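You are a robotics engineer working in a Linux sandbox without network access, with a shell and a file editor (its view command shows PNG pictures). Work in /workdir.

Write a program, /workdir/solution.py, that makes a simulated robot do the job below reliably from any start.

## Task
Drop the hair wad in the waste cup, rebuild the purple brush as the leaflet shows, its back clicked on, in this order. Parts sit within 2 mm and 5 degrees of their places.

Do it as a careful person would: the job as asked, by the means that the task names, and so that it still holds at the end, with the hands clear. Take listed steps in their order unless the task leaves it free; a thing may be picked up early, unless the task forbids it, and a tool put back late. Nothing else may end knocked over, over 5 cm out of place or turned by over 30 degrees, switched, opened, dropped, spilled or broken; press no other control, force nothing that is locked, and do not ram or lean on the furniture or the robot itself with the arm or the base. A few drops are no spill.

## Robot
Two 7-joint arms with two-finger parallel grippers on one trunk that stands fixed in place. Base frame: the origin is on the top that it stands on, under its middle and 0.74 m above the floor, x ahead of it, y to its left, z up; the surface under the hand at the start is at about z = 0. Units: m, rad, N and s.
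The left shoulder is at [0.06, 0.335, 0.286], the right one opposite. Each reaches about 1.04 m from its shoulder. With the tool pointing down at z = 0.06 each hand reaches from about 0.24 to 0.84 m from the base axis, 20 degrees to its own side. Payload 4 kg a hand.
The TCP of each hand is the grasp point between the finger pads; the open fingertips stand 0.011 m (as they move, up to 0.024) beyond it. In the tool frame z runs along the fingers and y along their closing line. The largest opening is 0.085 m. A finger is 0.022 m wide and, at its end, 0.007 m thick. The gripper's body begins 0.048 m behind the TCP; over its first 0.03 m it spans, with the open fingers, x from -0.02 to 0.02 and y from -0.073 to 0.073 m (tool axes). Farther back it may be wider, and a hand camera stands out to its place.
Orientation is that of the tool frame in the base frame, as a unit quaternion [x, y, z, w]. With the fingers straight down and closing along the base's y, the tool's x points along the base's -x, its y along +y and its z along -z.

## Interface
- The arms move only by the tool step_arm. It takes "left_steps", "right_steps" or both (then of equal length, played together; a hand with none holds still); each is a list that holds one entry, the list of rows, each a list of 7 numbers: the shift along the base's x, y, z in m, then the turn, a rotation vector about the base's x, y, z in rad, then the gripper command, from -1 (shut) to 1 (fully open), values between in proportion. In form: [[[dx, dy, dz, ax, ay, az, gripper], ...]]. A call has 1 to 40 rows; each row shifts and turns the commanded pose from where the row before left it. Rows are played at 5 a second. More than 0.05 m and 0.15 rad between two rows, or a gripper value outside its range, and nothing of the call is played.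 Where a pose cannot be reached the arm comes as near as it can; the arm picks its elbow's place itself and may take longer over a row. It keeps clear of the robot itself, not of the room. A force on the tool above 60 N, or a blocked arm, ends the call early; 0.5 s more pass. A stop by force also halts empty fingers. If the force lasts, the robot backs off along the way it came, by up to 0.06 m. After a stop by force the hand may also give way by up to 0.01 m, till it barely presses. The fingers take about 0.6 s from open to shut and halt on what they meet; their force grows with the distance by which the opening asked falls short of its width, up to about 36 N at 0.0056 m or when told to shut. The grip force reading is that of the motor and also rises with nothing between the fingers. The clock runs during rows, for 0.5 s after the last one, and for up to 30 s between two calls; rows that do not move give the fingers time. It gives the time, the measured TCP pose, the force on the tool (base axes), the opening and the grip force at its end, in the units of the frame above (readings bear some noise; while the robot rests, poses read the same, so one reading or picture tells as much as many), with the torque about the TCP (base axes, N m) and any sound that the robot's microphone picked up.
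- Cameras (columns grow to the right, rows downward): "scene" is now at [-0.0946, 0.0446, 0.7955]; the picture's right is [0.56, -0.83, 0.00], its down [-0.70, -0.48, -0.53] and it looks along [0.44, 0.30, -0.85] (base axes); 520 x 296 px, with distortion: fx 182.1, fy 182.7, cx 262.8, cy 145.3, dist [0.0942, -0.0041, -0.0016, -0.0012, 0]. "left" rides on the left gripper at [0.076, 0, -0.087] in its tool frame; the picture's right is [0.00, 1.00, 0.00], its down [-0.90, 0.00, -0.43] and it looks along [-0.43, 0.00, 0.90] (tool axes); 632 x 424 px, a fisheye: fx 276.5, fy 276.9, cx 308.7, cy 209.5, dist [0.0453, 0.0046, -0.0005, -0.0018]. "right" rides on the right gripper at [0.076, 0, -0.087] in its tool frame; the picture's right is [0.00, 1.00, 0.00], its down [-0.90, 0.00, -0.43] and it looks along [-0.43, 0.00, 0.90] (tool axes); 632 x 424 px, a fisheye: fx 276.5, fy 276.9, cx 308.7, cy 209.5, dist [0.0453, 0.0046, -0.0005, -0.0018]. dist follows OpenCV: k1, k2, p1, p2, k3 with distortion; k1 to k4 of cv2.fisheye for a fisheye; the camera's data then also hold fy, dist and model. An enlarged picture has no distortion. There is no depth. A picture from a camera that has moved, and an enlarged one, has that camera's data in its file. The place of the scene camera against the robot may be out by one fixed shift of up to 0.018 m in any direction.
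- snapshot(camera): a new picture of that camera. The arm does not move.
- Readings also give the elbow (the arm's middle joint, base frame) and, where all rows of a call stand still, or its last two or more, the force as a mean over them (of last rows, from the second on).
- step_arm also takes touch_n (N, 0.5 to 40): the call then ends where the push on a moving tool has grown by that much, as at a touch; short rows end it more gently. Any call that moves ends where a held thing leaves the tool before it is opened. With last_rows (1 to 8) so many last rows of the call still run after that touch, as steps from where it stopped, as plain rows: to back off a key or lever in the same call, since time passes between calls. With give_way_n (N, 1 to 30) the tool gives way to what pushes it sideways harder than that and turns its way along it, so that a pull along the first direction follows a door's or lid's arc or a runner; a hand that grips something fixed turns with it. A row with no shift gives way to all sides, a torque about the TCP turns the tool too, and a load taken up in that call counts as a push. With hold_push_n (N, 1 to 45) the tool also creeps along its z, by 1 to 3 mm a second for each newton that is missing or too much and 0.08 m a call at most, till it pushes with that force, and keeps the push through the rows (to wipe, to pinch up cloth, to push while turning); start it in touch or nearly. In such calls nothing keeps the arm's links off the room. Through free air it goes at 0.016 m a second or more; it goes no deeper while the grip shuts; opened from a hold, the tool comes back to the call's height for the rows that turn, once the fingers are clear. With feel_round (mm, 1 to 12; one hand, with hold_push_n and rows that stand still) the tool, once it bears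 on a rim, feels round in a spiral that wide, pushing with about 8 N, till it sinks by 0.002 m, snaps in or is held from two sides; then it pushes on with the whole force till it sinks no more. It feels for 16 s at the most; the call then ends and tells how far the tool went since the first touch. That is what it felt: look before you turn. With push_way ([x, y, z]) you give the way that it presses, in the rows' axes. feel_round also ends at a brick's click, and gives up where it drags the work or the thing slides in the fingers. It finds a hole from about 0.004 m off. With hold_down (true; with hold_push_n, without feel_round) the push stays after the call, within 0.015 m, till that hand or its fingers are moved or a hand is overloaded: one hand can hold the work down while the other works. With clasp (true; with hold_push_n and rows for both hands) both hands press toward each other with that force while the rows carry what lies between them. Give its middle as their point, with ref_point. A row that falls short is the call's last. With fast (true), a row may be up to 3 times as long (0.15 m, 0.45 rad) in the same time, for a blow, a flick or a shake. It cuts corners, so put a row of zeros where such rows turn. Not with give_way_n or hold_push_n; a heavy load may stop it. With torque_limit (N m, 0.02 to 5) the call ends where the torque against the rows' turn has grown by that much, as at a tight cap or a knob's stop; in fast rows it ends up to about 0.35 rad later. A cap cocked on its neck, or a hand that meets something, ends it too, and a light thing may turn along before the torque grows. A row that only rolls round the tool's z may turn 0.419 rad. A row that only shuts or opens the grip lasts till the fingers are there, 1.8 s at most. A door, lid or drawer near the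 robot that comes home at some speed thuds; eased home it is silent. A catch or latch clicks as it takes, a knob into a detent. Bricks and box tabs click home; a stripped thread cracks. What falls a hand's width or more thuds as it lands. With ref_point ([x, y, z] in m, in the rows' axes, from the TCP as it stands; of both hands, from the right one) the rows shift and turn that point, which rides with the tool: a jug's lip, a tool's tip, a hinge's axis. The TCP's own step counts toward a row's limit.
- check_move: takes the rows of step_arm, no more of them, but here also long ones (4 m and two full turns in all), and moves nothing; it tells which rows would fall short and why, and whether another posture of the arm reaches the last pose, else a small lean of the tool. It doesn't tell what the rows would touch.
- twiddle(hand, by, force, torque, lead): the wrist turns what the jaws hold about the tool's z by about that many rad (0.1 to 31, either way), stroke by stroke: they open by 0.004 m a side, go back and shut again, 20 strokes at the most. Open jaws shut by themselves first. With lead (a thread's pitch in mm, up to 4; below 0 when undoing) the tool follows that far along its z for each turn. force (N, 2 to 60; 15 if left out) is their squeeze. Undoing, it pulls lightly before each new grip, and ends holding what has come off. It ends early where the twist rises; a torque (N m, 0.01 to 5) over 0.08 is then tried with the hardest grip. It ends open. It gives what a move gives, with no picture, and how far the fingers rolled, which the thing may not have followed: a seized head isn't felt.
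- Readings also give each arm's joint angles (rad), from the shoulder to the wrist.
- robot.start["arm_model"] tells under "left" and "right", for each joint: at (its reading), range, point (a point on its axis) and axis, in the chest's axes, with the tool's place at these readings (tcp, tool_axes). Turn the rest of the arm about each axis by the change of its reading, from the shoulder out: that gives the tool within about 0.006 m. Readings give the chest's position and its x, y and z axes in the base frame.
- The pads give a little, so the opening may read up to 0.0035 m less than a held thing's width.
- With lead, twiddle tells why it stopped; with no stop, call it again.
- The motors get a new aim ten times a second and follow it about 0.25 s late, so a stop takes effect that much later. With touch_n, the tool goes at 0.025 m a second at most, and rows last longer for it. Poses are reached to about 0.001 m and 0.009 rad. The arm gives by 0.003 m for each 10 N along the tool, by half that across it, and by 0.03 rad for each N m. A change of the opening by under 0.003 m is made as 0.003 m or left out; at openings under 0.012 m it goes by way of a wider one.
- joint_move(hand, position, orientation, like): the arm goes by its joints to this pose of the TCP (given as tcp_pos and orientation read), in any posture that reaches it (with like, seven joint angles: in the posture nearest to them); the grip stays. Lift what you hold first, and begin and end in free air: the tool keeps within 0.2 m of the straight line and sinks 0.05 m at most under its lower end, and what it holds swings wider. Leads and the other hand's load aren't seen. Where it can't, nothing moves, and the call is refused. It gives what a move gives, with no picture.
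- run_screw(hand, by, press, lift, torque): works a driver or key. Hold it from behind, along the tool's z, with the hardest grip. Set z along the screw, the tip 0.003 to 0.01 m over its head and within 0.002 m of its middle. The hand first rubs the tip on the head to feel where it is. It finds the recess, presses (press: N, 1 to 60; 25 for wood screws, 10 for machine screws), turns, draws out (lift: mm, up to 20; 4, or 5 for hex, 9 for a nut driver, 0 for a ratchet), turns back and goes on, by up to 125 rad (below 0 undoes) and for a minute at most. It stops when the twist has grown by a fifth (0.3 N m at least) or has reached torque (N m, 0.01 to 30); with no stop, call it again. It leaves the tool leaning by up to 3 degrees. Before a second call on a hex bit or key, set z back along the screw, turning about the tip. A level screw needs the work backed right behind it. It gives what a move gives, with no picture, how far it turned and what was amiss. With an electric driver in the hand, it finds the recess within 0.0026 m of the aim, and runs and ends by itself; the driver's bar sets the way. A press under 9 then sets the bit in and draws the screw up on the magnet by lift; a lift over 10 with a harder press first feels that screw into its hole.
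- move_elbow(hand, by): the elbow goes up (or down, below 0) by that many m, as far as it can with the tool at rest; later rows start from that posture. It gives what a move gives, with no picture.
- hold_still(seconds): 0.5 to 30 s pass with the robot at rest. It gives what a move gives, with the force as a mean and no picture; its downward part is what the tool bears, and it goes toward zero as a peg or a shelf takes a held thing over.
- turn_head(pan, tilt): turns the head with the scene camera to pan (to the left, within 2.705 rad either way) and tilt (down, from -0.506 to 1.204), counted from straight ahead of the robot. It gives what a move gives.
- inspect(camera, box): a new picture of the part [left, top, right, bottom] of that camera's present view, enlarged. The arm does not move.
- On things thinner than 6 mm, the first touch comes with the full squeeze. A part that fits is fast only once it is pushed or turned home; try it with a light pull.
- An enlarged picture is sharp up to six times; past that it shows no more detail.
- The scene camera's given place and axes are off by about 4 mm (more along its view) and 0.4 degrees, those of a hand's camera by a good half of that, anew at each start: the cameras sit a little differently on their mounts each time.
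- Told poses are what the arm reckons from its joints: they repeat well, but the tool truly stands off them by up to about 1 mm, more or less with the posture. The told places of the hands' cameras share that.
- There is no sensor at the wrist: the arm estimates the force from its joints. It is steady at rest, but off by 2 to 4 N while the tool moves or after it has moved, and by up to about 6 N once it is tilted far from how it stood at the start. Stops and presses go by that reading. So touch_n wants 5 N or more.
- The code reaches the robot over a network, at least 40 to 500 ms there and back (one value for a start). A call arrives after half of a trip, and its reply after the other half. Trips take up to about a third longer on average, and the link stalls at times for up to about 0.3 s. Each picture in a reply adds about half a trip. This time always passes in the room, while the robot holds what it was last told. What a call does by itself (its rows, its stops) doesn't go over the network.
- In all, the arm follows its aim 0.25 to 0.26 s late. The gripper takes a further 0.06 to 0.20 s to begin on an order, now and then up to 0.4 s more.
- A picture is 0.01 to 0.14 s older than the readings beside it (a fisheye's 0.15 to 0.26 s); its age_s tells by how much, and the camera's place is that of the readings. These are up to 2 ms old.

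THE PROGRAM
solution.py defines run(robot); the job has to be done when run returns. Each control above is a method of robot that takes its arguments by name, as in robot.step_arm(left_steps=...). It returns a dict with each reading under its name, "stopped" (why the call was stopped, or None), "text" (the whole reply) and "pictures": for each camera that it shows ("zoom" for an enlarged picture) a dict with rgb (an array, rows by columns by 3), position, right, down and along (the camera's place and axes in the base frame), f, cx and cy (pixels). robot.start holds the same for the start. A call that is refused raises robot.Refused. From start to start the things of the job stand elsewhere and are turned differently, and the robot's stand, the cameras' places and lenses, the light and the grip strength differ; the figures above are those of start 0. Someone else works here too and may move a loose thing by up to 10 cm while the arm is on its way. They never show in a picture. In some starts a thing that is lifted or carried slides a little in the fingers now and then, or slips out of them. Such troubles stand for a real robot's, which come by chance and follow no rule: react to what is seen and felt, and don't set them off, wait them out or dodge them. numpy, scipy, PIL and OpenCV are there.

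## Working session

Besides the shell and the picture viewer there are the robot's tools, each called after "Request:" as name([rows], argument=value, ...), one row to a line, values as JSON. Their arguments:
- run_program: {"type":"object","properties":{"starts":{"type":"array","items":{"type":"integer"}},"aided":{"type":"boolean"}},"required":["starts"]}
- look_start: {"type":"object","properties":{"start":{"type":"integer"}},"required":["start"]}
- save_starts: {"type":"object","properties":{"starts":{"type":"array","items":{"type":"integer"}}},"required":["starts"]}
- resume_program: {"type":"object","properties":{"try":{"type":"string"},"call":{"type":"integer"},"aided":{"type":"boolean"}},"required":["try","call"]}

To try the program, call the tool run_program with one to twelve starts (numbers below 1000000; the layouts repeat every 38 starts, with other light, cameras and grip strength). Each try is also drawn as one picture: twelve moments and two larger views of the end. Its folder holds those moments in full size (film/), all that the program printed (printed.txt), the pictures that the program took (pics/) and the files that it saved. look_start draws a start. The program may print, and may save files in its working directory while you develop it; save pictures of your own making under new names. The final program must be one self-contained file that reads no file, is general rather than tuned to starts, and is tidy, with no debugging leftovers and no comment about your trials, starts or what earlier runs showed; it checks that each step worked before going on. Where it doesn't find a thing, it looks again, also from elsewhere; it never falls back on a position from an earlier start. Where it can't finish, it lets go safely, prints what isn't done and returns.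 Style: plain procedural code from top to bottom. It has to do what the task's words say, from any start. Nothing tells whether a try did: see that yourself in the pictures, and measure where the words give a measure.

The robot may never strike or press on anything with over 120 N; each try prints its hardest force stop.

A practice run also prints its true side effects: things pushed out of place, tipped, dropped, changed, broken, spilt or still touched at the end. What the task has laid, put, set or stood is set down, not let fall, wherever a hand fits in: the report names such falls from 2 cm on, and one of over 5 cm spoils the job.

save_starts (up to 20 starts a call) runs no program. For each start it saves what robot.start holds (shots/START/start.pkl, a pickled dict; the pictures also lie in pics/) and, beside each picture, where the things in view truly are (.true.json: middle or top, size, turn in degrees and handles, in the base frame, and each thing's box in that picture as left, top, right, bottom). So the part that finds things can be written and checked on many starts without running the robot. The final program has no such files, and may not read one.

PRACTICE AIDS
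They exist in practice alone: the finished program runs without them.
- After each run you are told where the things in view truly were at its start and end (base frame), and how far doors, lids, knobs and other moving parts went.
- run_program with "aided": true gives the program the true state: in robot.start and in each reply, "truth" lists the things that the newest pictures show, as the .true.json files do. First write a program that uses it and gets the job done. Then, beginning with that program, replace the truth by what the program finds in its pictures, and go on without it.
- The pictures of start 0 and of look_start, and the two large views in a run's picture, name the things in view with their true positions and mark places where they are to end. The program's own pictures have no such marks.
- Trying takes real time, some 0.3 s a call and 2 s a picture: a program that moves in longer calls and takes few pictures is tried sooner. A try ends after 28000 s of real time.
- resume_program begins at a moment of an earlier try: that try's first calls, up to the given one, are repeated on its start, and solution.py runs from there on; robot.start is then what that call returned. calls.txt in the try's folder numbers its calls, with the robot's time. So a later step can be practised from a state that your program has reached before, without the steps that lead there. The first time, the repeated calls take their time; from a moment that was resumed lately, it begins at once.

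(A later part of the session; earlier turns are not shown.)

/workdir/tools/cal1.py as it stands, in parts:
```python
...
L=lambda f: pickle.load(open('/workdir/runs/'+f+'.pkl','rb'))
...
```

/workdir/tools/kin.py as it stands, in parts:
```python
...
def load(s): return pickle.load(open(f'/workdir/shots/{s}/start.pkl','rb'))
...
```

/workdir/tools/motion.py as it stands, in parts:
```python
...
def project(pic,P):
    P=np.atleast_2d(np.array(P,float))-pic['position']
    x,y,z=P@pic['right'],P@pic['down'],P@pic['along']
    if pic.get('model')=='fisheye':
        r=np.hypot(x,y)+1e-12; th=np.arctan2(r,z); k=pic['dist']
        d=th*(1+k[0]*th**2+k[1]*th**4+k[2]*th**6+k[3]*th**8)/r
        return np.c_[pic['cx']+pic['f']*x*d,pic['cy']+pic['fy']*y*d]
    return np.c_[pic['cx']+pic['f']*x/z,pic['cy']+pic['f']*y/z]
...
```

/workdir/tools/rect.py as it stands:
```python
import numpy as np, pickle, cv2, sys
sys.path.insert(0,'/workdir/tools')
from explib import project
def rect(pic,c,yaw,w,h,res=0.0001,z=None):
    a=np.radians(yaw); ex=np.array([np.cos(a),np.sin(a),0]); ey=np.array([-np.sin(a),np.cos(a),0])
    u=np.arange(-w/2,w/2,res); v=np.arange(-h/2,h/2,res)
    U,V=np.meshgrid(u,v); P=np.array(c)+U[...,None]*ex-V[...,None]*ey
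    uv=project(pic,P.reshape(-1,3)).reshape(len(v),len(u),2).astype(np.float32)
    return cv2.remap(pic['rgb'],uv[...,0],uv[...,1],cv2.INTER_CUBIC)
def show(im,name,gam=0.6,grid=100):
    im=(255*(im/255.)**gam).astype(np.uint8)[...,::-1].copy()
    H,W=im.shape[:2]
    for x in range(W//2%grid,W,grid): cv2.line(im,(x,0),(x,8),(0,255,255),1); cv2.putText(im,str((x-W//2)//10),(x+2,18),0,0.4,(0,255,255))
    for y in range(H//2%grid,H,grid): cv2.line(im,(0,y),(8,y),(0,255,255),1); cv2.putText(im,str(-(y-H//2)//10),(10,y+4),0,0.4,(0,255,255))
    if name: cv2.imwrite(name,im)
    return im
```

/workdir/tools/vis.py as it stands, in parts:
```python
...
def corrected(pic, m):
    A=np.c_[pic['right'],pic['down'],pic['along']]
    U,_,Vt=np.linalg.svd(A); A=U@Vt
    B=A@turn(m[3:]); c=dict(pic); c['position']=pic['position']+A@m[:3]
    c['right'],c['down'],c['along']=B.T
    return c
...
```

View /workdir/view/a.png

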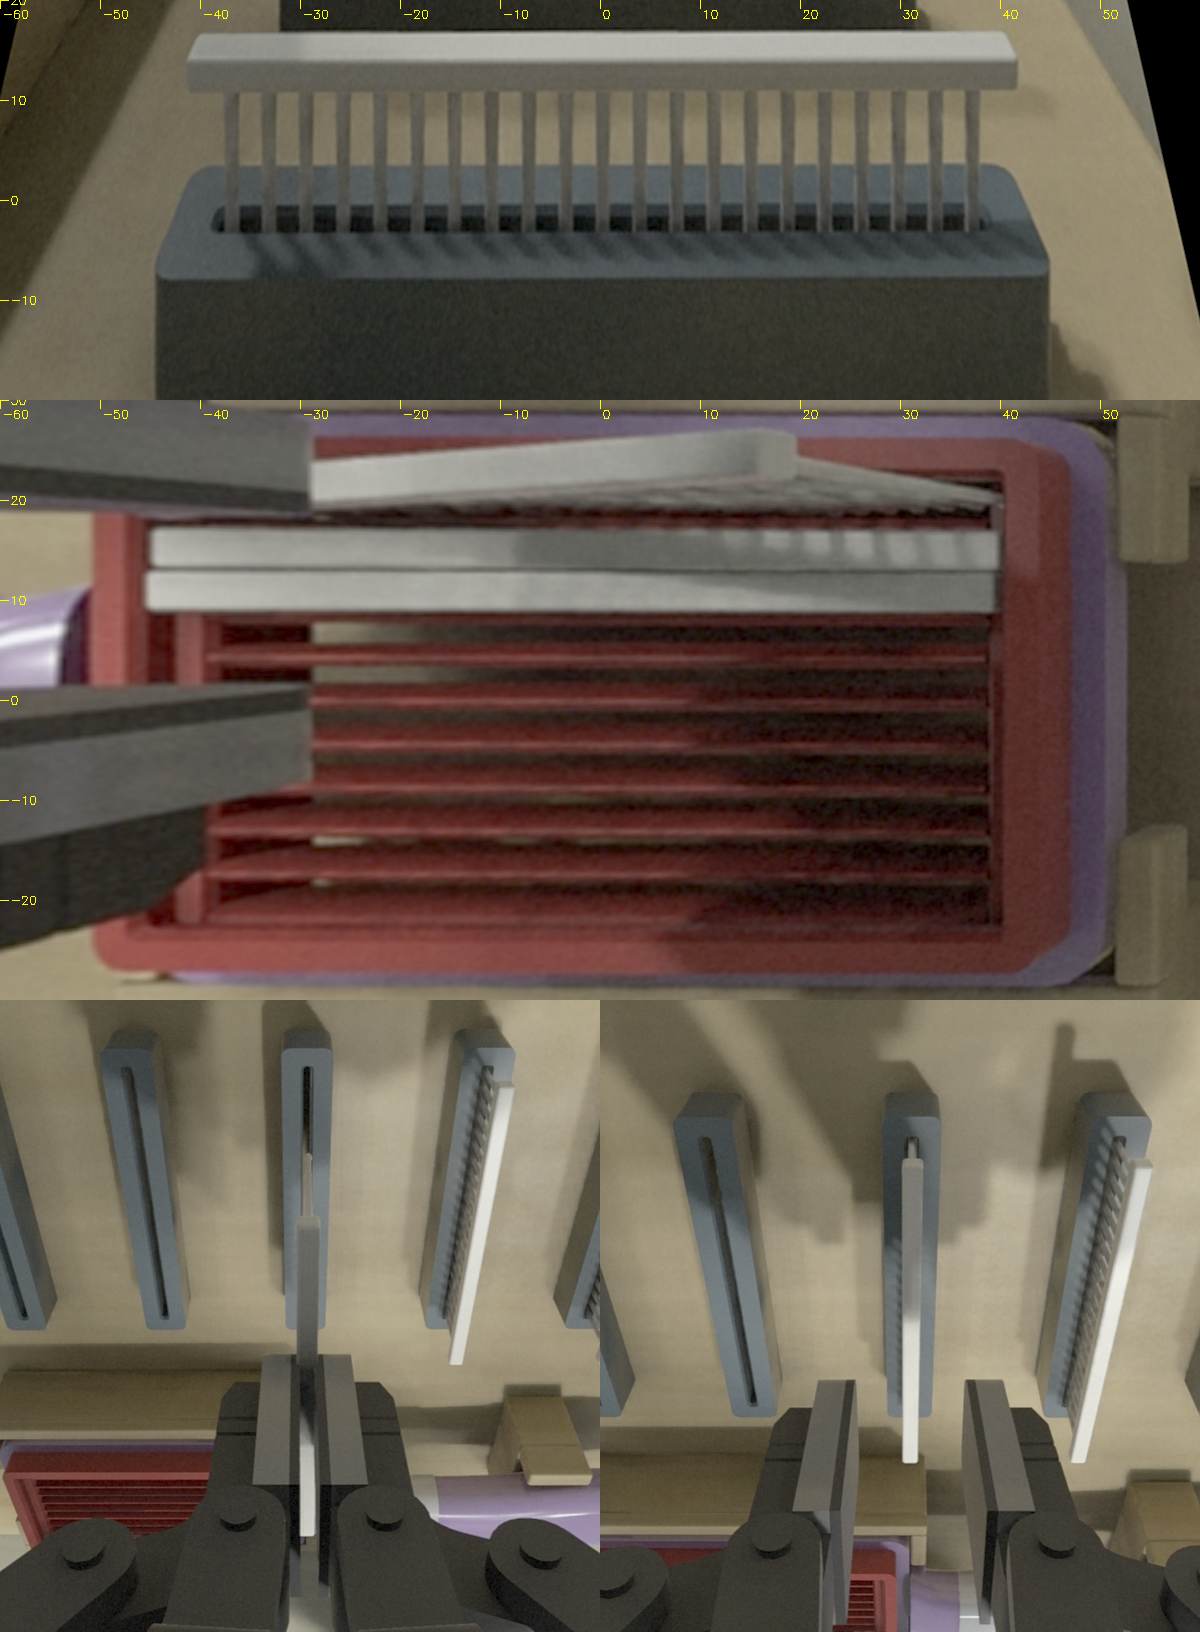

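```bash
cd /workdir
cat > tools/cal2.py <<'E'
import sys; sys.path.insert(0,'/workdir/tools')
from cal1 import *
import rect
M={'left':np.array([-.73,-1.87,-4.69,-1.86,-7.81,4.51])/1000,'right':np.array([-1,-.85,2.42,.87,2.88,-3.68])/1000}
def plane(pic,c,ex,ey,w,h,res=0.0001):
    u=np.arange(-w/2,w/2,res); v=np.arange(-h/2,h/2,res); U,V=np.meshgrid(u,v)
    P=np.array(c)+U[...,None]*ex-V[...,None]*ey
    uv=project(pic,P.reshape(-1,3)).reshape(len(v),len(u),2).astype(np.float32)
    return cv2.remap(pic['rgb'],uv[...,0],uv[...,1],cv2.INTER_CUBIC)
ims=[]
for h,f in (('left','006_start0/f0'),('right','006_start0/c0')):
    pic=L(f); p=np.array(pic['now'][h+'_tcp_pos']); R=Rot.from_quat(pic['now'][h+'_orientation']).as_matrix()
    print(h,(pic['position']-p)@R,pic['along']@R)
    c=corrected(pic,M[h])
    for sg in (1,-1):
        ims.append(rect.show(plane(c,p+R[:,1]*sg*0.0426,R[:,0],R[:,2],.04,.05),None,0.5,50))
b=corrected(L('010_start0/bare'),M['left'])
cv2.imwrite('view/a.png',np.vstack([np.hstack(ims),cv2.resize(rect.show(rect.rect(b,[.4275,-.05,.015],1,.26,.08),None,0.7,200),(1600,492))]))
for s in range(0,38,5):
    d=pickle.load(open(f'/workdir/shots/{s}/start.pkl','rb'))
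    for h in ('left','right'):
        pic=d['pictures'][h]; p=np.array(d[h+'_tcp_pos']); R=Rot.from_quat(d[h+'_orientation']).as_matrix()
        print(s,h,((pic['position']-p)@R).round(4),(pic['along']@R).round(3),(pic['right']@R).round(3),pic['f'],pic['cx'],pic['cy'],d[h+'_gripper_width'])
E
python3 tools/cal2.py
```

```text
left [ 0.07617525 -0.00012475 -0.08754825] [-0.43030634  0.00099366  0.90274499]
right [ 0.07590186  0.00053861 -0.08699372] [-0.42891856  0.00208519  0.90337987]
0 left [ 0.0752 -0.0002 -0.0876] [-0.43  -0.     0.903] [0.002 1.    0.002] 276.5 308.7 209.5 0.0852
0 right [ 0.0753 -0.0008 -0.0868] [-0.431 -0.001  0.902] [0.002 1.    0.002] 276.5 308.7 209.5 0.0852
5 left [ 0.0758  0.0003 -0.0871] [-0.432 -0.001  0.902] [0.    1.    0.001] 276.5 308.7 209.5 0.0853
5 right [ 0.0749  0.0004 -0.0869] [-0.431  0.     0.902] [-0.  1. -0.] 276.5 308.7 209.5 0.0853
10 left [ 0.0752  0.0003 -0.0873] [-0.431  0.     0.902] [ 0.001  1.    -0.   ] 276.5 308.7 209.5 0.0853
10 right [ 0.0747  0.0002 -0.0866] [-0.432  0.     0.902] [0.001 1.    0.   ] 276.5 308.7 209.5 0.0853
15 left [ 0.0757 -0.0005 -0.0878] [-0.43  -0.001  0.903] [-0.     1.     0.001] 276.5 308.7 209.5 0.0851
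15 right [ 0.0761 -0.0005 -0.0869] [-0.43  -0.002  0.903] [-0.001  1.     0.001] 276.5 308.7 209.5 0.0851
20 left [ 0.0753 -0.0004 -0.0874] [-0.431 -0.     0.902] [0. 1. 0.] 276.5 308.7 209.5 0.085
20 right [ 0.076  -0.0007 -0.0867] [-0.431  0.001  0.902] [ 0.     1.    -0.001] 276.5 308.7 209.5 0.085
25 left [ 0.0761 -0.0005 -0.0875] [-0.43  -0.002  0.903] [-0.001  1.     0.002] 276.5 308.7 209.5 0.0853
25 right [ 0.0768  0.     -0.0868] [-0.429 -0.002  0.903] [-0.002  1.     0.001] 276.5 308.7 209.5 0.0853
30 left [ 0.0755 -0.0002 -0.0874] [-0.429  0.002  0.903] [ 0.001  1.    -0.002] 276.5 308.7 209.5 0.0853
30 right [ 0.0755 -0.0006 -0.0866] [-0.429  0.001  0.903] [ 0.     1.    -0.002] 276.5 308.7 209.5 0.0853
35 left [ 0.076   0.0004 -0.0872] [-0.432  0.     0.902] [-0.  1. -0.] 276.5 308.7 209.5 0.0853
35 right [ 0.0757  0.0007 -0.0871] [-0.432 -0.     0.902] [0.001 1.    0.001] 276.5 308.7 209.5 0.0853
```

View /workdir/view/a.png

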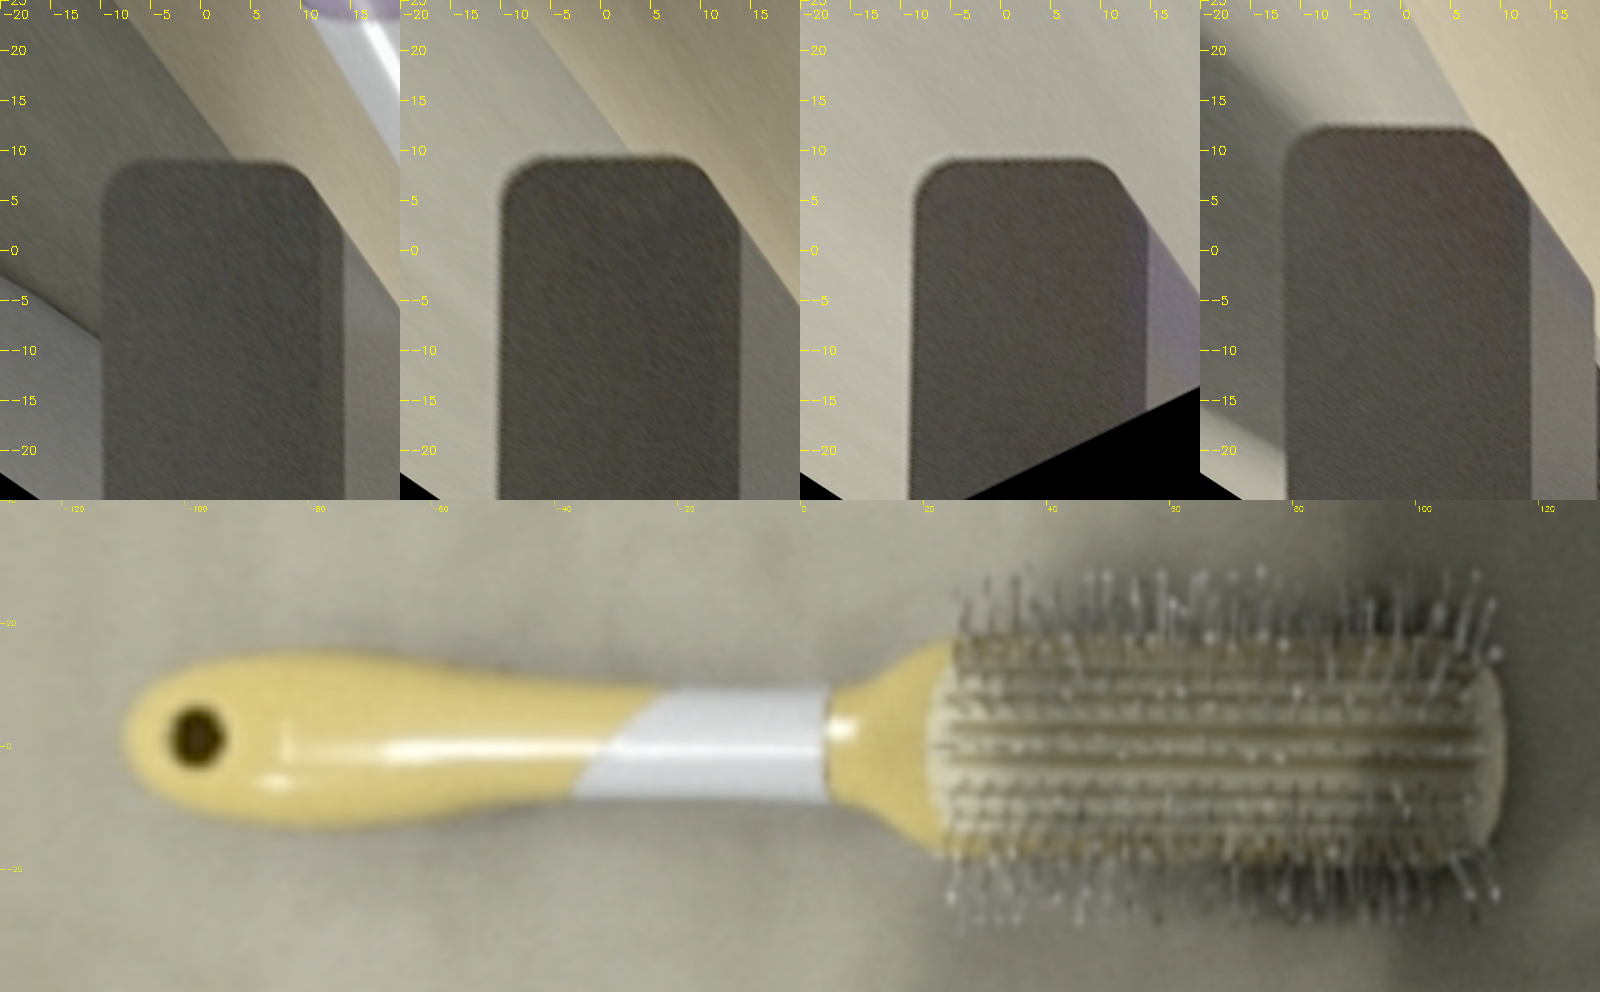

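```bash
cd /workdir; ls; ls tools runs; cat tools/motion.py
```

```text
pics
runs
shots
solution.py
start0
tools
view
runs:
002_start1
004_start0
005_start0
006_start0
007_start0
008_start0
009_start0
010_start0

tools:
cal1.py
cal2.py
cat.py
col.py
e1.py
e2.py
e3.py
e4.py
e5.py
e6.py
e7.py
explib.py
kin.py
mont.py
motion.py
rect.py
vis.py
import numpy as np, cv2, pickle
from scipy.spatial.transform import Rotation as Rot
from scipy.optimize import least_squares

SHOULDER = {"left": np.array([0.06, 0.33, 0.286]), "right": np.array([0.06, -0.33, 0.286])}
WRIST = 0.3095
DOWN = np.diag([-1.0, 1.0, -1.0])
UP = np.array([0.0, 0.0, 1.0])
NOW = {}
GRIP = {"left": 1.0, "right": 1.0}

def turn(vector):
    return Rot.from_rotvec(vector).as_matrix()
def turn_between(a, b):
    return Rot.from_matrix(b @ a.T).as_rotvec()
def yawed(deg):
    return turn(UP * np.radians(deg))
def aim(yaw, lean=0.0):
    return yawed(yaw) @ turn([0, -np.radians(lean), 0]) @ DOWN
def note(reply):
    NOW.update(reply)
    return reply
def tcp(hand):
    return np.array(NOW[hand + "_tcp_pos"], float), Rot.from_quat(NOW[hand + "_orientation"]).as_matrix()
def reach(hand, p, R):
    return np.linalg.norm(p - WRIST * R[:, 2] - SHOULDER[hand])
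def bearing(hand, p, R):
    w = p - WRIST * R[:, 2] - SHOULDER[hand]
    return np.arctan2(w[1], w[0])
def split(R):
    axis = np.cross(-UP, R[:, 2]); s = np.linalg.norm(axis)
    lean = axis * (np.arctan2(s, -R[2, 2]) / max(s, 1e-9))
    flat = turn(-lean) @ R @ DOWN
    return np.arctan2(flat[1, 0], flat[0, 0]), lean
def wound(hand, p, R):
    b = bearing(hand, p, R)
    return (split(R)[0] - b) % (2 * np.pi) + b - 2 * np.pi
def line(hand, p0, R0, p1, R1, step):
    y0, y1 = wound(hand, p0, R0), wound(hand, p1, R1)
    l0, l1 = split(R0)[1], split(R1)[1]
    n = int(np.ceil(max(np.linalg.norm(p1 - p0) / step, (abs(y1 - y0) + np.linalg.norm(l1 - l0)) / 0.14, 1)))
    while True:
        poses = [(p0, R0)]
        for t in np.arange(1, n + 1) / n:
            R = turn(l0 + t * (l1 - l0)) @ turn(UP * (y0 + t * (y1 - y0))) @ DOWN
            p = p0 + t * (p1 - p0)
            while t < 1 and reach(hand, p, R) < min(0.256, reach(hand, p0, R0), reach(hand, p1, R1)):
                p = p + 0.002 * UP
            poses.append((p, R))
        rows = [np.r_[b[0] - a[0], turn_between(a[1], b[1])] for a, b in zip(poses, poses[1:])]
        if all(np.linalg.norm(r[:3]) < 0.049 and np.linalg.norm(r[3:]) < 0.148 for r in rows):
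            return rows
        n += 1
def play(robot, hand, rows, **options):
    rows = [[float(v) for v in r] + [GRIP[hand]] for r in rows]
    for i in range(0, len(rows), 40):
        reply = note(robot.step_arm(**{hand + "_steps": [rows[i:i + 40]]}, **options))
        if reply["stopped"]:
            break
    return reply
def go(robot, hand, *poses, step=0.04, rest=0, quiet=False, **options):
    rows, at = [], tcp(hand)
    for p, R in poses:
        rows += line(hand, *at, np.array(p, float), R, step)
        at = np.array(p, float), R
    r = play(robot, hand, rows + [np.zeros(6)] * rest, **options)
    p, R = tcp(hand)
    if not quiet: print('go', hand, np.round(at[0], 4), 'err mm', np.round((p - at[0]) * 1000, 1), 'mrad', np.round(turn_between(at[1], R) * 1000), 'F', r[hand + '_force'], 'w', r[hand + '_gripper_width'], r[hand + '_grasp_force'], 'q', r[hand + '_joint angles'], r['stopped'] or '', 't', r['clock'])
    return r
def grip(robot, hand, width):
    GRIP[hand] = float(np.clip(2 * width / 0.085 - 1, -1, 1))
    r = play(robot, hand, [np.zeros(6)])
    print('grip', hand, width, r[hand + '_gripper_width'], r[hand + '_grasp_force'], 'F', r[hand + '_force'], r[hand + '_tcp_pos'])
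    return r
def home(robot, hand, p, R):
    p = np.array(p, float)
    b = bearing(hand, p, R); spin = np.pi - b + wound(hand, p, R)
    side = -1 if hand == "left" else 1
    like = [side * b, 0.2, 0.0, 1.7, 0.0, 1.25, side * spin]
    r = note(robot.joint_move(hand=hand, position=p.tolist(), orientation=Rot.from_matrix(R).as_quat().tolist(), like=[float(v) for v in like]))
    print('home', hand, r[hand + '_tcp_pos'], r[hand + '_joint angles'], np.round(like, 2), r['stopped'], r['clock'])
def project(pic,P):
    P=np.atleast_2d(np.array(P,float))-pic['position']
    x,y,z=P@pic['right'],P@pic['down'],P@pic['along']
    if pic.get('model')=='fisheye':
        r=np.hypot(x,y)+1e-12; th=np.arctan2(r,z); k=pic['dist']
        d=th*(1+k[0]*th**2+k[1]*th**4+k[2]*th**6+k[3]*th**8)/r
        return np.c_[pic['cx']+pic['f']*x*d,pic['cy']+pic['fy']*y*d]
    return np.c_[pic['cx']+pic['f']*x/z,pic['cy']+pic['f']*y/z]
def campic(robot,h):
    p,R=tcp(h); s=robot.start; R0=Rot.from_quat(s[h+'_orientation']).as_matrix(); p0=np.array(s[h+'_tcp_pos'])
    c=dict(s['pictures'][h]); D=R@R0.T
    c['position']=p+D@(c['position']-p0)
    for k in ('right','down','along'): c[k]=D@c[k]
    return c
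def save(name,r,key):
    pic=dict(r['pictures'][key]); pic['now']={k:v for k,v in NOW.items() if k!='pictures'}
    cv2.imwrite(name+'.png',pic['rgb'][...,::-1])
    pickle.dump(pic,open(name+'.pkl','wb'))
def zoomat(robot,h,P,half,name):
    u,v=project(campic(robot,h),P)[0]
    u=min(max(u,half),632-half); v=min(max(v,half),424-half)
    r=note(robot.inspect(camera=h,box=[int(u-half),int(v-half),int(u+half),int(v+half)])); save(name,r,'zoom')
    return r
def snap(robot,cam,name):
    r=note(robot.snapshot(camera=cam)); save(name,r,cam); return r
def truth(name):
    return [t for t in NOW.get('truth',[]) if name in t['name']]
```

```bash
cd /workdir; cat tools/vis.py; cat tools/cal1.py; cat tools/cal2.py; cat tools/col.py; cat tools/rect.py; cat tools/cat.py
```

```text
import numpy as np, cv2, pickle
from scipy.spatial.transform import Rotation as Rot
from scipy.optimize import least_squares
from scipy.ndimage import map_coordinates, gaussian_filter1d
from motion import project, turn, yawed
def corrected(pic, m):
    A=np.c_[pic['right'],pic['down'],pic['along']]
    U,_,Vt=np.linalg.svd(A); A=U@Vt
    B=A@turn(m[3:]); c=dict(pic); c['position']=pic['position']+A@m[:3]
    c['right'],c['down'],c['along']=B.T
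    return c
def outline(rings, eye, hole=False, n=24, spare=0.007, sides=(0,1,2,3)):
    rings=np.array(rings); pts=[];tan=[];out=[];ids=[]
    for s in sides:
        ax=s%2; sg=1 if s<2 else -1
        lean=(rings[:,ax]-sg*eye[ax])/(eye[2]-rings[:,2])
        ring=rings[np.argmin(lean) if hole else np.argmax(lean)]
        k=n if ax else int(n*0.6)
        P=np.zeros((k,3)); P[:,ax]=sg*ring[ax]; P[:,2]=ring[2]; P[:,1-ax]=np.linspace(-1,1,k)*(rings[:,1-ax].min()-spare)
        T=np.zeros((k,3)); T[:,1-ax]=1; O=np.zeros((k,3)); O[:,ax]=-sg if hole else sg
        pts.append(P);tan.append(T);out.append(O);ids+= [s]*k
    return np.vstack(pts),np.vstack(tan),np.vstack(out),np.array(ids)
def redness(c): return (c[...,0]-np.maximum(c[...,1],c[...,2]))/(c[...,0]+c[...,1]+20)
def purpleness(c): return (c[...,2]-c[...,1])/(c[...,2]+c[...,1]+20)
def find_edges(pic,P,T,O,tint,span,least=0.05):
    uv=project(pic,P); t=project(pic,P+1e-3*T)-uv; t/=np.linalg.norm(t,axis=1)[:,None]
    n=np.c_[-t[:,1],t[:,0]]; n*=np.sign(np.sum(n*(project(pic,P+1e-3*O)-uv),1))[:,None]
    s=np.arange(-span-6,span+6.1,0.5); a=np.arange(-3,3.1,1.5)
    G=(uv[:,None,None]+s[None,:,None,None]*n[:,None,None]+a[None,None,:,None]*t[:,None,None]).astype(np.float32)
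    img=pic['rgb'].astype(np.float32)
    prof=cv2.remap(img,G[...,0].reshape(len(P),-1),G[...,1].reshape(len(P),-1),cv2.INTER_LINEAR,borderMode=cv2.BORDER_REPLICATE).reshape(len(P),len(s),len(a),3).mean(2)
    f=gaussian_filter1d(tint(prof),2,axis=1)
    drop=f[:,6:-18]-f[:,18:-6]
    i=np.argmax(drop,1); r=np.arange(len(P)); strength=drop[r,i]
    w=prof[r[:,None],(i+12)[:,None]+np.arange(-10,11)]
    w=(w/255)**2.2
    ins,outs=w[:,:3].mean(1),w[:,-3:].mean(1); d=ins-outs
    share=np.clip(np.einsum('ijk,ik->ij',w-outs[:,None],d)/(np.sum(d*d,1)[:,None]+1e-12),0,1)
    off=s[i+12]+(share.sum(1)-10.5)*0.5
    e=uv+off[:,None]*n; H,W=img.shape[:2]
    ok=(strength>least)&(e[:,0]>6)&(e[:,1]>6)&(e[:,0]<W-7)&(e[:,1]<H-7)
    return e,n,ok
import sys; sys.path.insert(0,'/workdir/tools')
from vis import *
L=lambda f: pickle.load(open('/workdir/runs/'+f+'.pkl','rb'))
def draw(pic,e,ok,uv,name):
    im=(255*(pic['rgb']/255.)**0.6).astype(np.uint8)[...,::-1].copy()
    for p,o,q in zip(e,ok,uv):
        cv2.circle(im,(int(p[0]*16),int(p[1]*16)),24,(0,255,0) if o else (0,0,255),1,cv2.LINE_AA,4)
        cv2.circle(im,(int(q[0]*16),int(q[1]*16)),8,(255,255,0),-1,cv2.LINE_AA,4)
    cv2.imwrite(name,im)
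def solve(pics,model,x0,tint,prior,tag,spans=(25,12,6,4,4)):
    x=np.array(x0,float); x0=x.copy()
    for span in spans:
        obs=[]
        for pic in pics:
            c=corrected(pic,x[:6]); R=turn(x[9:12]*[1,1,0])@yawed(np.degrees(x[11])); eye=(c['position']-x[6:9])@R
            P,T,O,ids=model(x[12:],eye)
            e,n,ok=find_edges(c,P@R.T+x[6:9],T@R.T,O@R.T,tint,span); obs.append((eye,e,n,ok,ids))
        def res(x,split=False):
            out=[]
            for pic,(eye,e,n,ok,ids) in zip(pics,obs):
                c=corrected(pic,x[:6]); R=turn(x[9:12]*[1,1,0])@yawed(np.degrees(x[11]))
                uv=project(c,model(x[12:],eye)[0]@R.T+x[6:9]); r=np.sum((uv-e)*n,1)
                out.append((r,uv) if split else r[ok])
            return out if split else np.concatenate(out+[(x-x0)/prior])
        x=least_squares(res,x,loss='soft_l1',f_scale=span/4,x_scale=1e-3).x
    for k,((r,uv),(eye,e,n,ok,ids)) in enumerate(zip(res(x,True),obs)):
        print(k,'f',pics[k]['f'],' '.join('%d:%.1f/%.1f(%d)'%(i,np.median(r[ok&(ids==i)]),np.std(r[ok&(ids==i)]),(ok&(ids==i)).sum()) for i in np.unique(ids) if (ok&(ids==i)).sum()>3))
        draw(pics[k],e,ok,uv,f'/workdir/view/{tag}{k}.png')
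    print('cam',np.round(x[:6]*1000,2),'pose',np.round(x[6:9]*1000,2),np.round(np.degrees(x[9:12]),2),'dims',np.round(x[12:]*1000,2))
    return x
def join(*parts):
    return [np.concatenate([p[i]+(4*k if i==3 else 0) for k,p in enumerate(parts)]) for i in range(4)]
if __name__=='__main__':
    def frame(d,eye):
        return join(outline([[d[0],d[1],0]],eye,sides=(1,3)),outline([[d[2],d[3],0],[d[4],d[5],-0.0015],[d[4],d[5],-d[6]]],eye,hole=True,spare=0.004))
    pics=[L('006_start0/f%d'%i) for i in range(6)]+[L('005_start0/frame2'),L('004_start0/framez')]
    solve(pics,frame,[0]*6+[.245,.4695,.04,0,0,np.pi/2]+[.049,.029,.043,.024,.042,.023,.006],purpleness,np.array([.003]*3+[.005]*3+[.01]*3+[.001,.001,.1]+[.002]*7),'f')
    def cush(d,eye):
        return outline([[d[0],d[1],0.008],[d[0],d[1],d[2]],[d[3],d[4],-0.008]],eye)
    pics=[L('006_start0/c%d'%i) for i in (0,1,2,4)]
    x=solve(pics,cush,[0]*6+[.198,.26,.02,0,0,np.radians(165)]+[.0455,.026,-.002,.041,.022],redness,np.array([.003]*3+[.005]*3+[.01]*3+[.001,.001,.1]+[.002]*5),'c')
    def back(d,eye):
        a=np.linspace(0,np.pi/2,7)
        return outline([[d[0]-d[2]*(1-np.cos(t)),d[1]-d[2]*(1-np.cos(t)),0.007-d[2]*(1-np.sin(t))] for t in a]+[[d[0],d[1],-.007]],eye,spare=0.003)
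    pics=[L('006_start0/b%d'%i) for i in (0,1,2)]
    solve(pics,back,list(x[:6])+[.211,.145,.019,0,0,np.radians(-118)]+[.049,.029,.004],purpleness,np.array([.00001]*6+[.01]*3+[.001,.001,.1]+[.002]*3),'b')
import sys; sys.path.insert(0,'/workdir/tools')
from cal1 import *
import rect
M={'left':np.array([-.73,-1.87,-4.69,-1.86,-7.81,4.51])/1000,'right':np.array([-1,-.85,2.42,.87,2.88,-3.68])/1000}
def plane(pic,c,ex,ey,w,h,res=0.0001):
    u=np.arange(-w/2,w/2,res); v=np.arange(-h/2,h/2,res); U,V=np.meshgrid(u,v)
    P=np.array(c)+U[...,None]*ex-V[...,None]*ey
    uv=project(pic,P.reshape(-1,3)).reshape(len(v),len(u),2).astype(np.float32)
    return cv2.remap(pic['rgb'],uv[...,0],uv[...,1],cv2.INTER_CUBIC)
ims=[]
for h,f in (('left','006_start0/f0'),('right','006_start0/c0')):
    pic=L(f); p=np.array(pic['now'][h+'_tcp_pos']); R=Rot.from_quat(pic['now'][h+'_orientation']).as_matrix()
    print(h,(pic['position']-p)@R,pic['along']@R)
    c=corrected(pic,M[h])
    for sg in (1,-1):
        ims.append(rect.show(plane(c,p+R[:,1]*sg*0.0426,R[:,0],R[:,2],.04,.05),None,0.5,50))
b=corrected(L('010_start0/bare'),M['left'])
cv2.imwrite('view/a.png',np.vstack([np.hstack(ims),cv2.resize(rect.show(rect.rect(b,[.4275,-.05,.015],1,.26,.08),None,0.7,200),(1600,492))]))
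for s in range(0,38,5):
    d=pickle.load(open(f'/workdir/shots/{s}/start.pkl','rb'))
    for h in ('left','right'):
        pic=d['pictures'][h]; p=np.array(d[h+'_tcp_pos']); R=Rot.from_quat(d[h+'_orientation']).as_matrix()
        print(s,h,((pic['position']-p)@R).round(4),(pic['along']@R).round(3),(pic['right']@R).round(3),pic['f'],pic['cx'],pic['cy'],d[h+'_gripper_width'])
import sys; sys.path.insert(0,'/workdir/tools')
from vis import *
import json
def truth(s):
    T={}
    for c in ('scene','left','right'):
        for t in json.load(open(f'/workdir/shots/{s}/pics/000_{c}.true.json'))['things']:
            if 'centre' in t: T.setdefault(t['name'],{})[tuple(t['centre'])]=t
    return {k:list(v.values()) for k,v in T.items()}
if __name__=='__main__':
  out={}
  for s in range(38):
    d=pickle.load(open(f'/workdir/shots/{s}/start.pkl','rb')); T=truth(s)
    r=np.array(T['pin row'][0]['centre']); w=np.array(T['hair wad'][0]['centre']); a=np.radians(T['hair wad'][0]['yaw']); u=np.array([np.cos(a),np.sin(a),0])
    B=r-[.052,.08,0]; B[2]=0
    pts={'board':B+[.09,.13,.012],'board2':B+[.0,-.25,.012],'table':B+[.15,-.05,0],'table2':B+[.1,-.45,0],'wad':w,'yellow':w-u*.14-[0,0,.025],'back':np.array(T['purple brush back'][0]['centre'])+[0,0,.007],'handle':B+[-.055,-.1,.05],'cush':np.array(T['red brush cushion'][0]['centre'])+[0,0,.006],'shirt':B+[-.147,-.56,.04]}
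    if 'waste cup' in T: pts['cup']=np.array(T['waste cup'][0]['centre'])
    for cam in ('left','right'):
        pic=d['pictures'][cam]; im=cv2.GaussianBlur(pic['rgb'].astype(np.float32),(0,0),2)
        for k,p in pts.items():
            x,y=project(pic,p)[0].round().astype(int)
            if 60<x<570 and 10<y<235: 
                c=im[y,x]+2; out.setdefault(k,[]).append([np.log(c[0]/c[1]),np.log(c[2]/c[1]),c[1]])
  for k,v in out.items():
    v=np.array(v); print(f'{k:8s}',len(v),'R/G',np.percentile(v[:,0],[0,10,50,90,100]).round(2),'B/G',np.percentile(v[:,1],[0,10,50,90,100]).round(2),'G',np.percentile(v[:,2],[0,50,100]).round())
import numpy as np, pickle, cv2, sys
sys.path.insert(0,'/workdir/tools')
from explib import project
def rect(pic,c,yaw,w,h,res=0.0001,z=None):
    a=np.radians(yaw); ex=np.array([np.cos(a),np.sin(a),0]); ey=np.array([-np.sin(a),np.cos(a),0])
    u=np.arange(-w/2,w/2,res); v=np.arange(-h/2,h/2,res)
    U,V=np.meshgrid(u,v); P=np.array(c)+U[...,None]*ex-V[...,None]*ey
    uv=project(pic,P.reshape(-1,3)).reshape(len(v),len(u),2).astype(np.float32)
    return cv2.remap(pic['rgb'],uv[...,0],uv[...,1],cv2.INTER_CUBIC)
def show(im,name,gam=0.6,grid=100):
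    im=(255*(im/255.)**gam).astype(np.uint8)[...,::-1].copy()
    H,W=im.shape[:2]
    for x in range(W//2%grid,W,grid): cv2.line(im,(x,0),(x,8),(0,255,255),1); cv2.putText(im,str((x-W//2)//10),(x+2,18),0,0.4,(0,255,255))
    for y in range(H//2%grid,H,grid): cv2.line(im,(0,y),(8,y),(0,255,255),1); cv2.putText(im,str(-(y-H//2)//10),(10,y+4),0,0.4,(0,255,255))
    if name: cv2.imwrite(name,im)
    return im
import sys, cv2, numpy as np
out=sys.argv[1]; cols=int(sys.argv[2]); gam=float(sys.argv[3]); size=int(sys.argv[4])
ims=[]
for f in sys.argv[5:]:
    im=cv2.imread(f.rstrip('!'))
    if f.endswith('!'): im=im[::-1,::-1]
    im=(255*(im/255.)**gam).astype(np.uint8)
    s=size/im.shape[1]; im=cv2.resize(im,None,fx=s,fy=s,interpolation=cv2.INTER_AREA if s<1 else cv2.INTER_CUBIC)
    cv2.putText(im,f.split('/')[-1].split('.')[0],(4,14),0,0.45,(0,255,255),1)
    ims.append(im)
H=max(i.shape[0] for i in ims)
ims=[np.pad(i,((0,H-i.shape[0]),(0,size-i.shape[1]),(0,0))) for i in ims]
while len(ims)%cols: ims.append(ims[0]*0)
cv2.imwrite(out,np.vstack([np.hstack(ims[i:i+cols]) for i in range(0,len(ims),cols)]))
```

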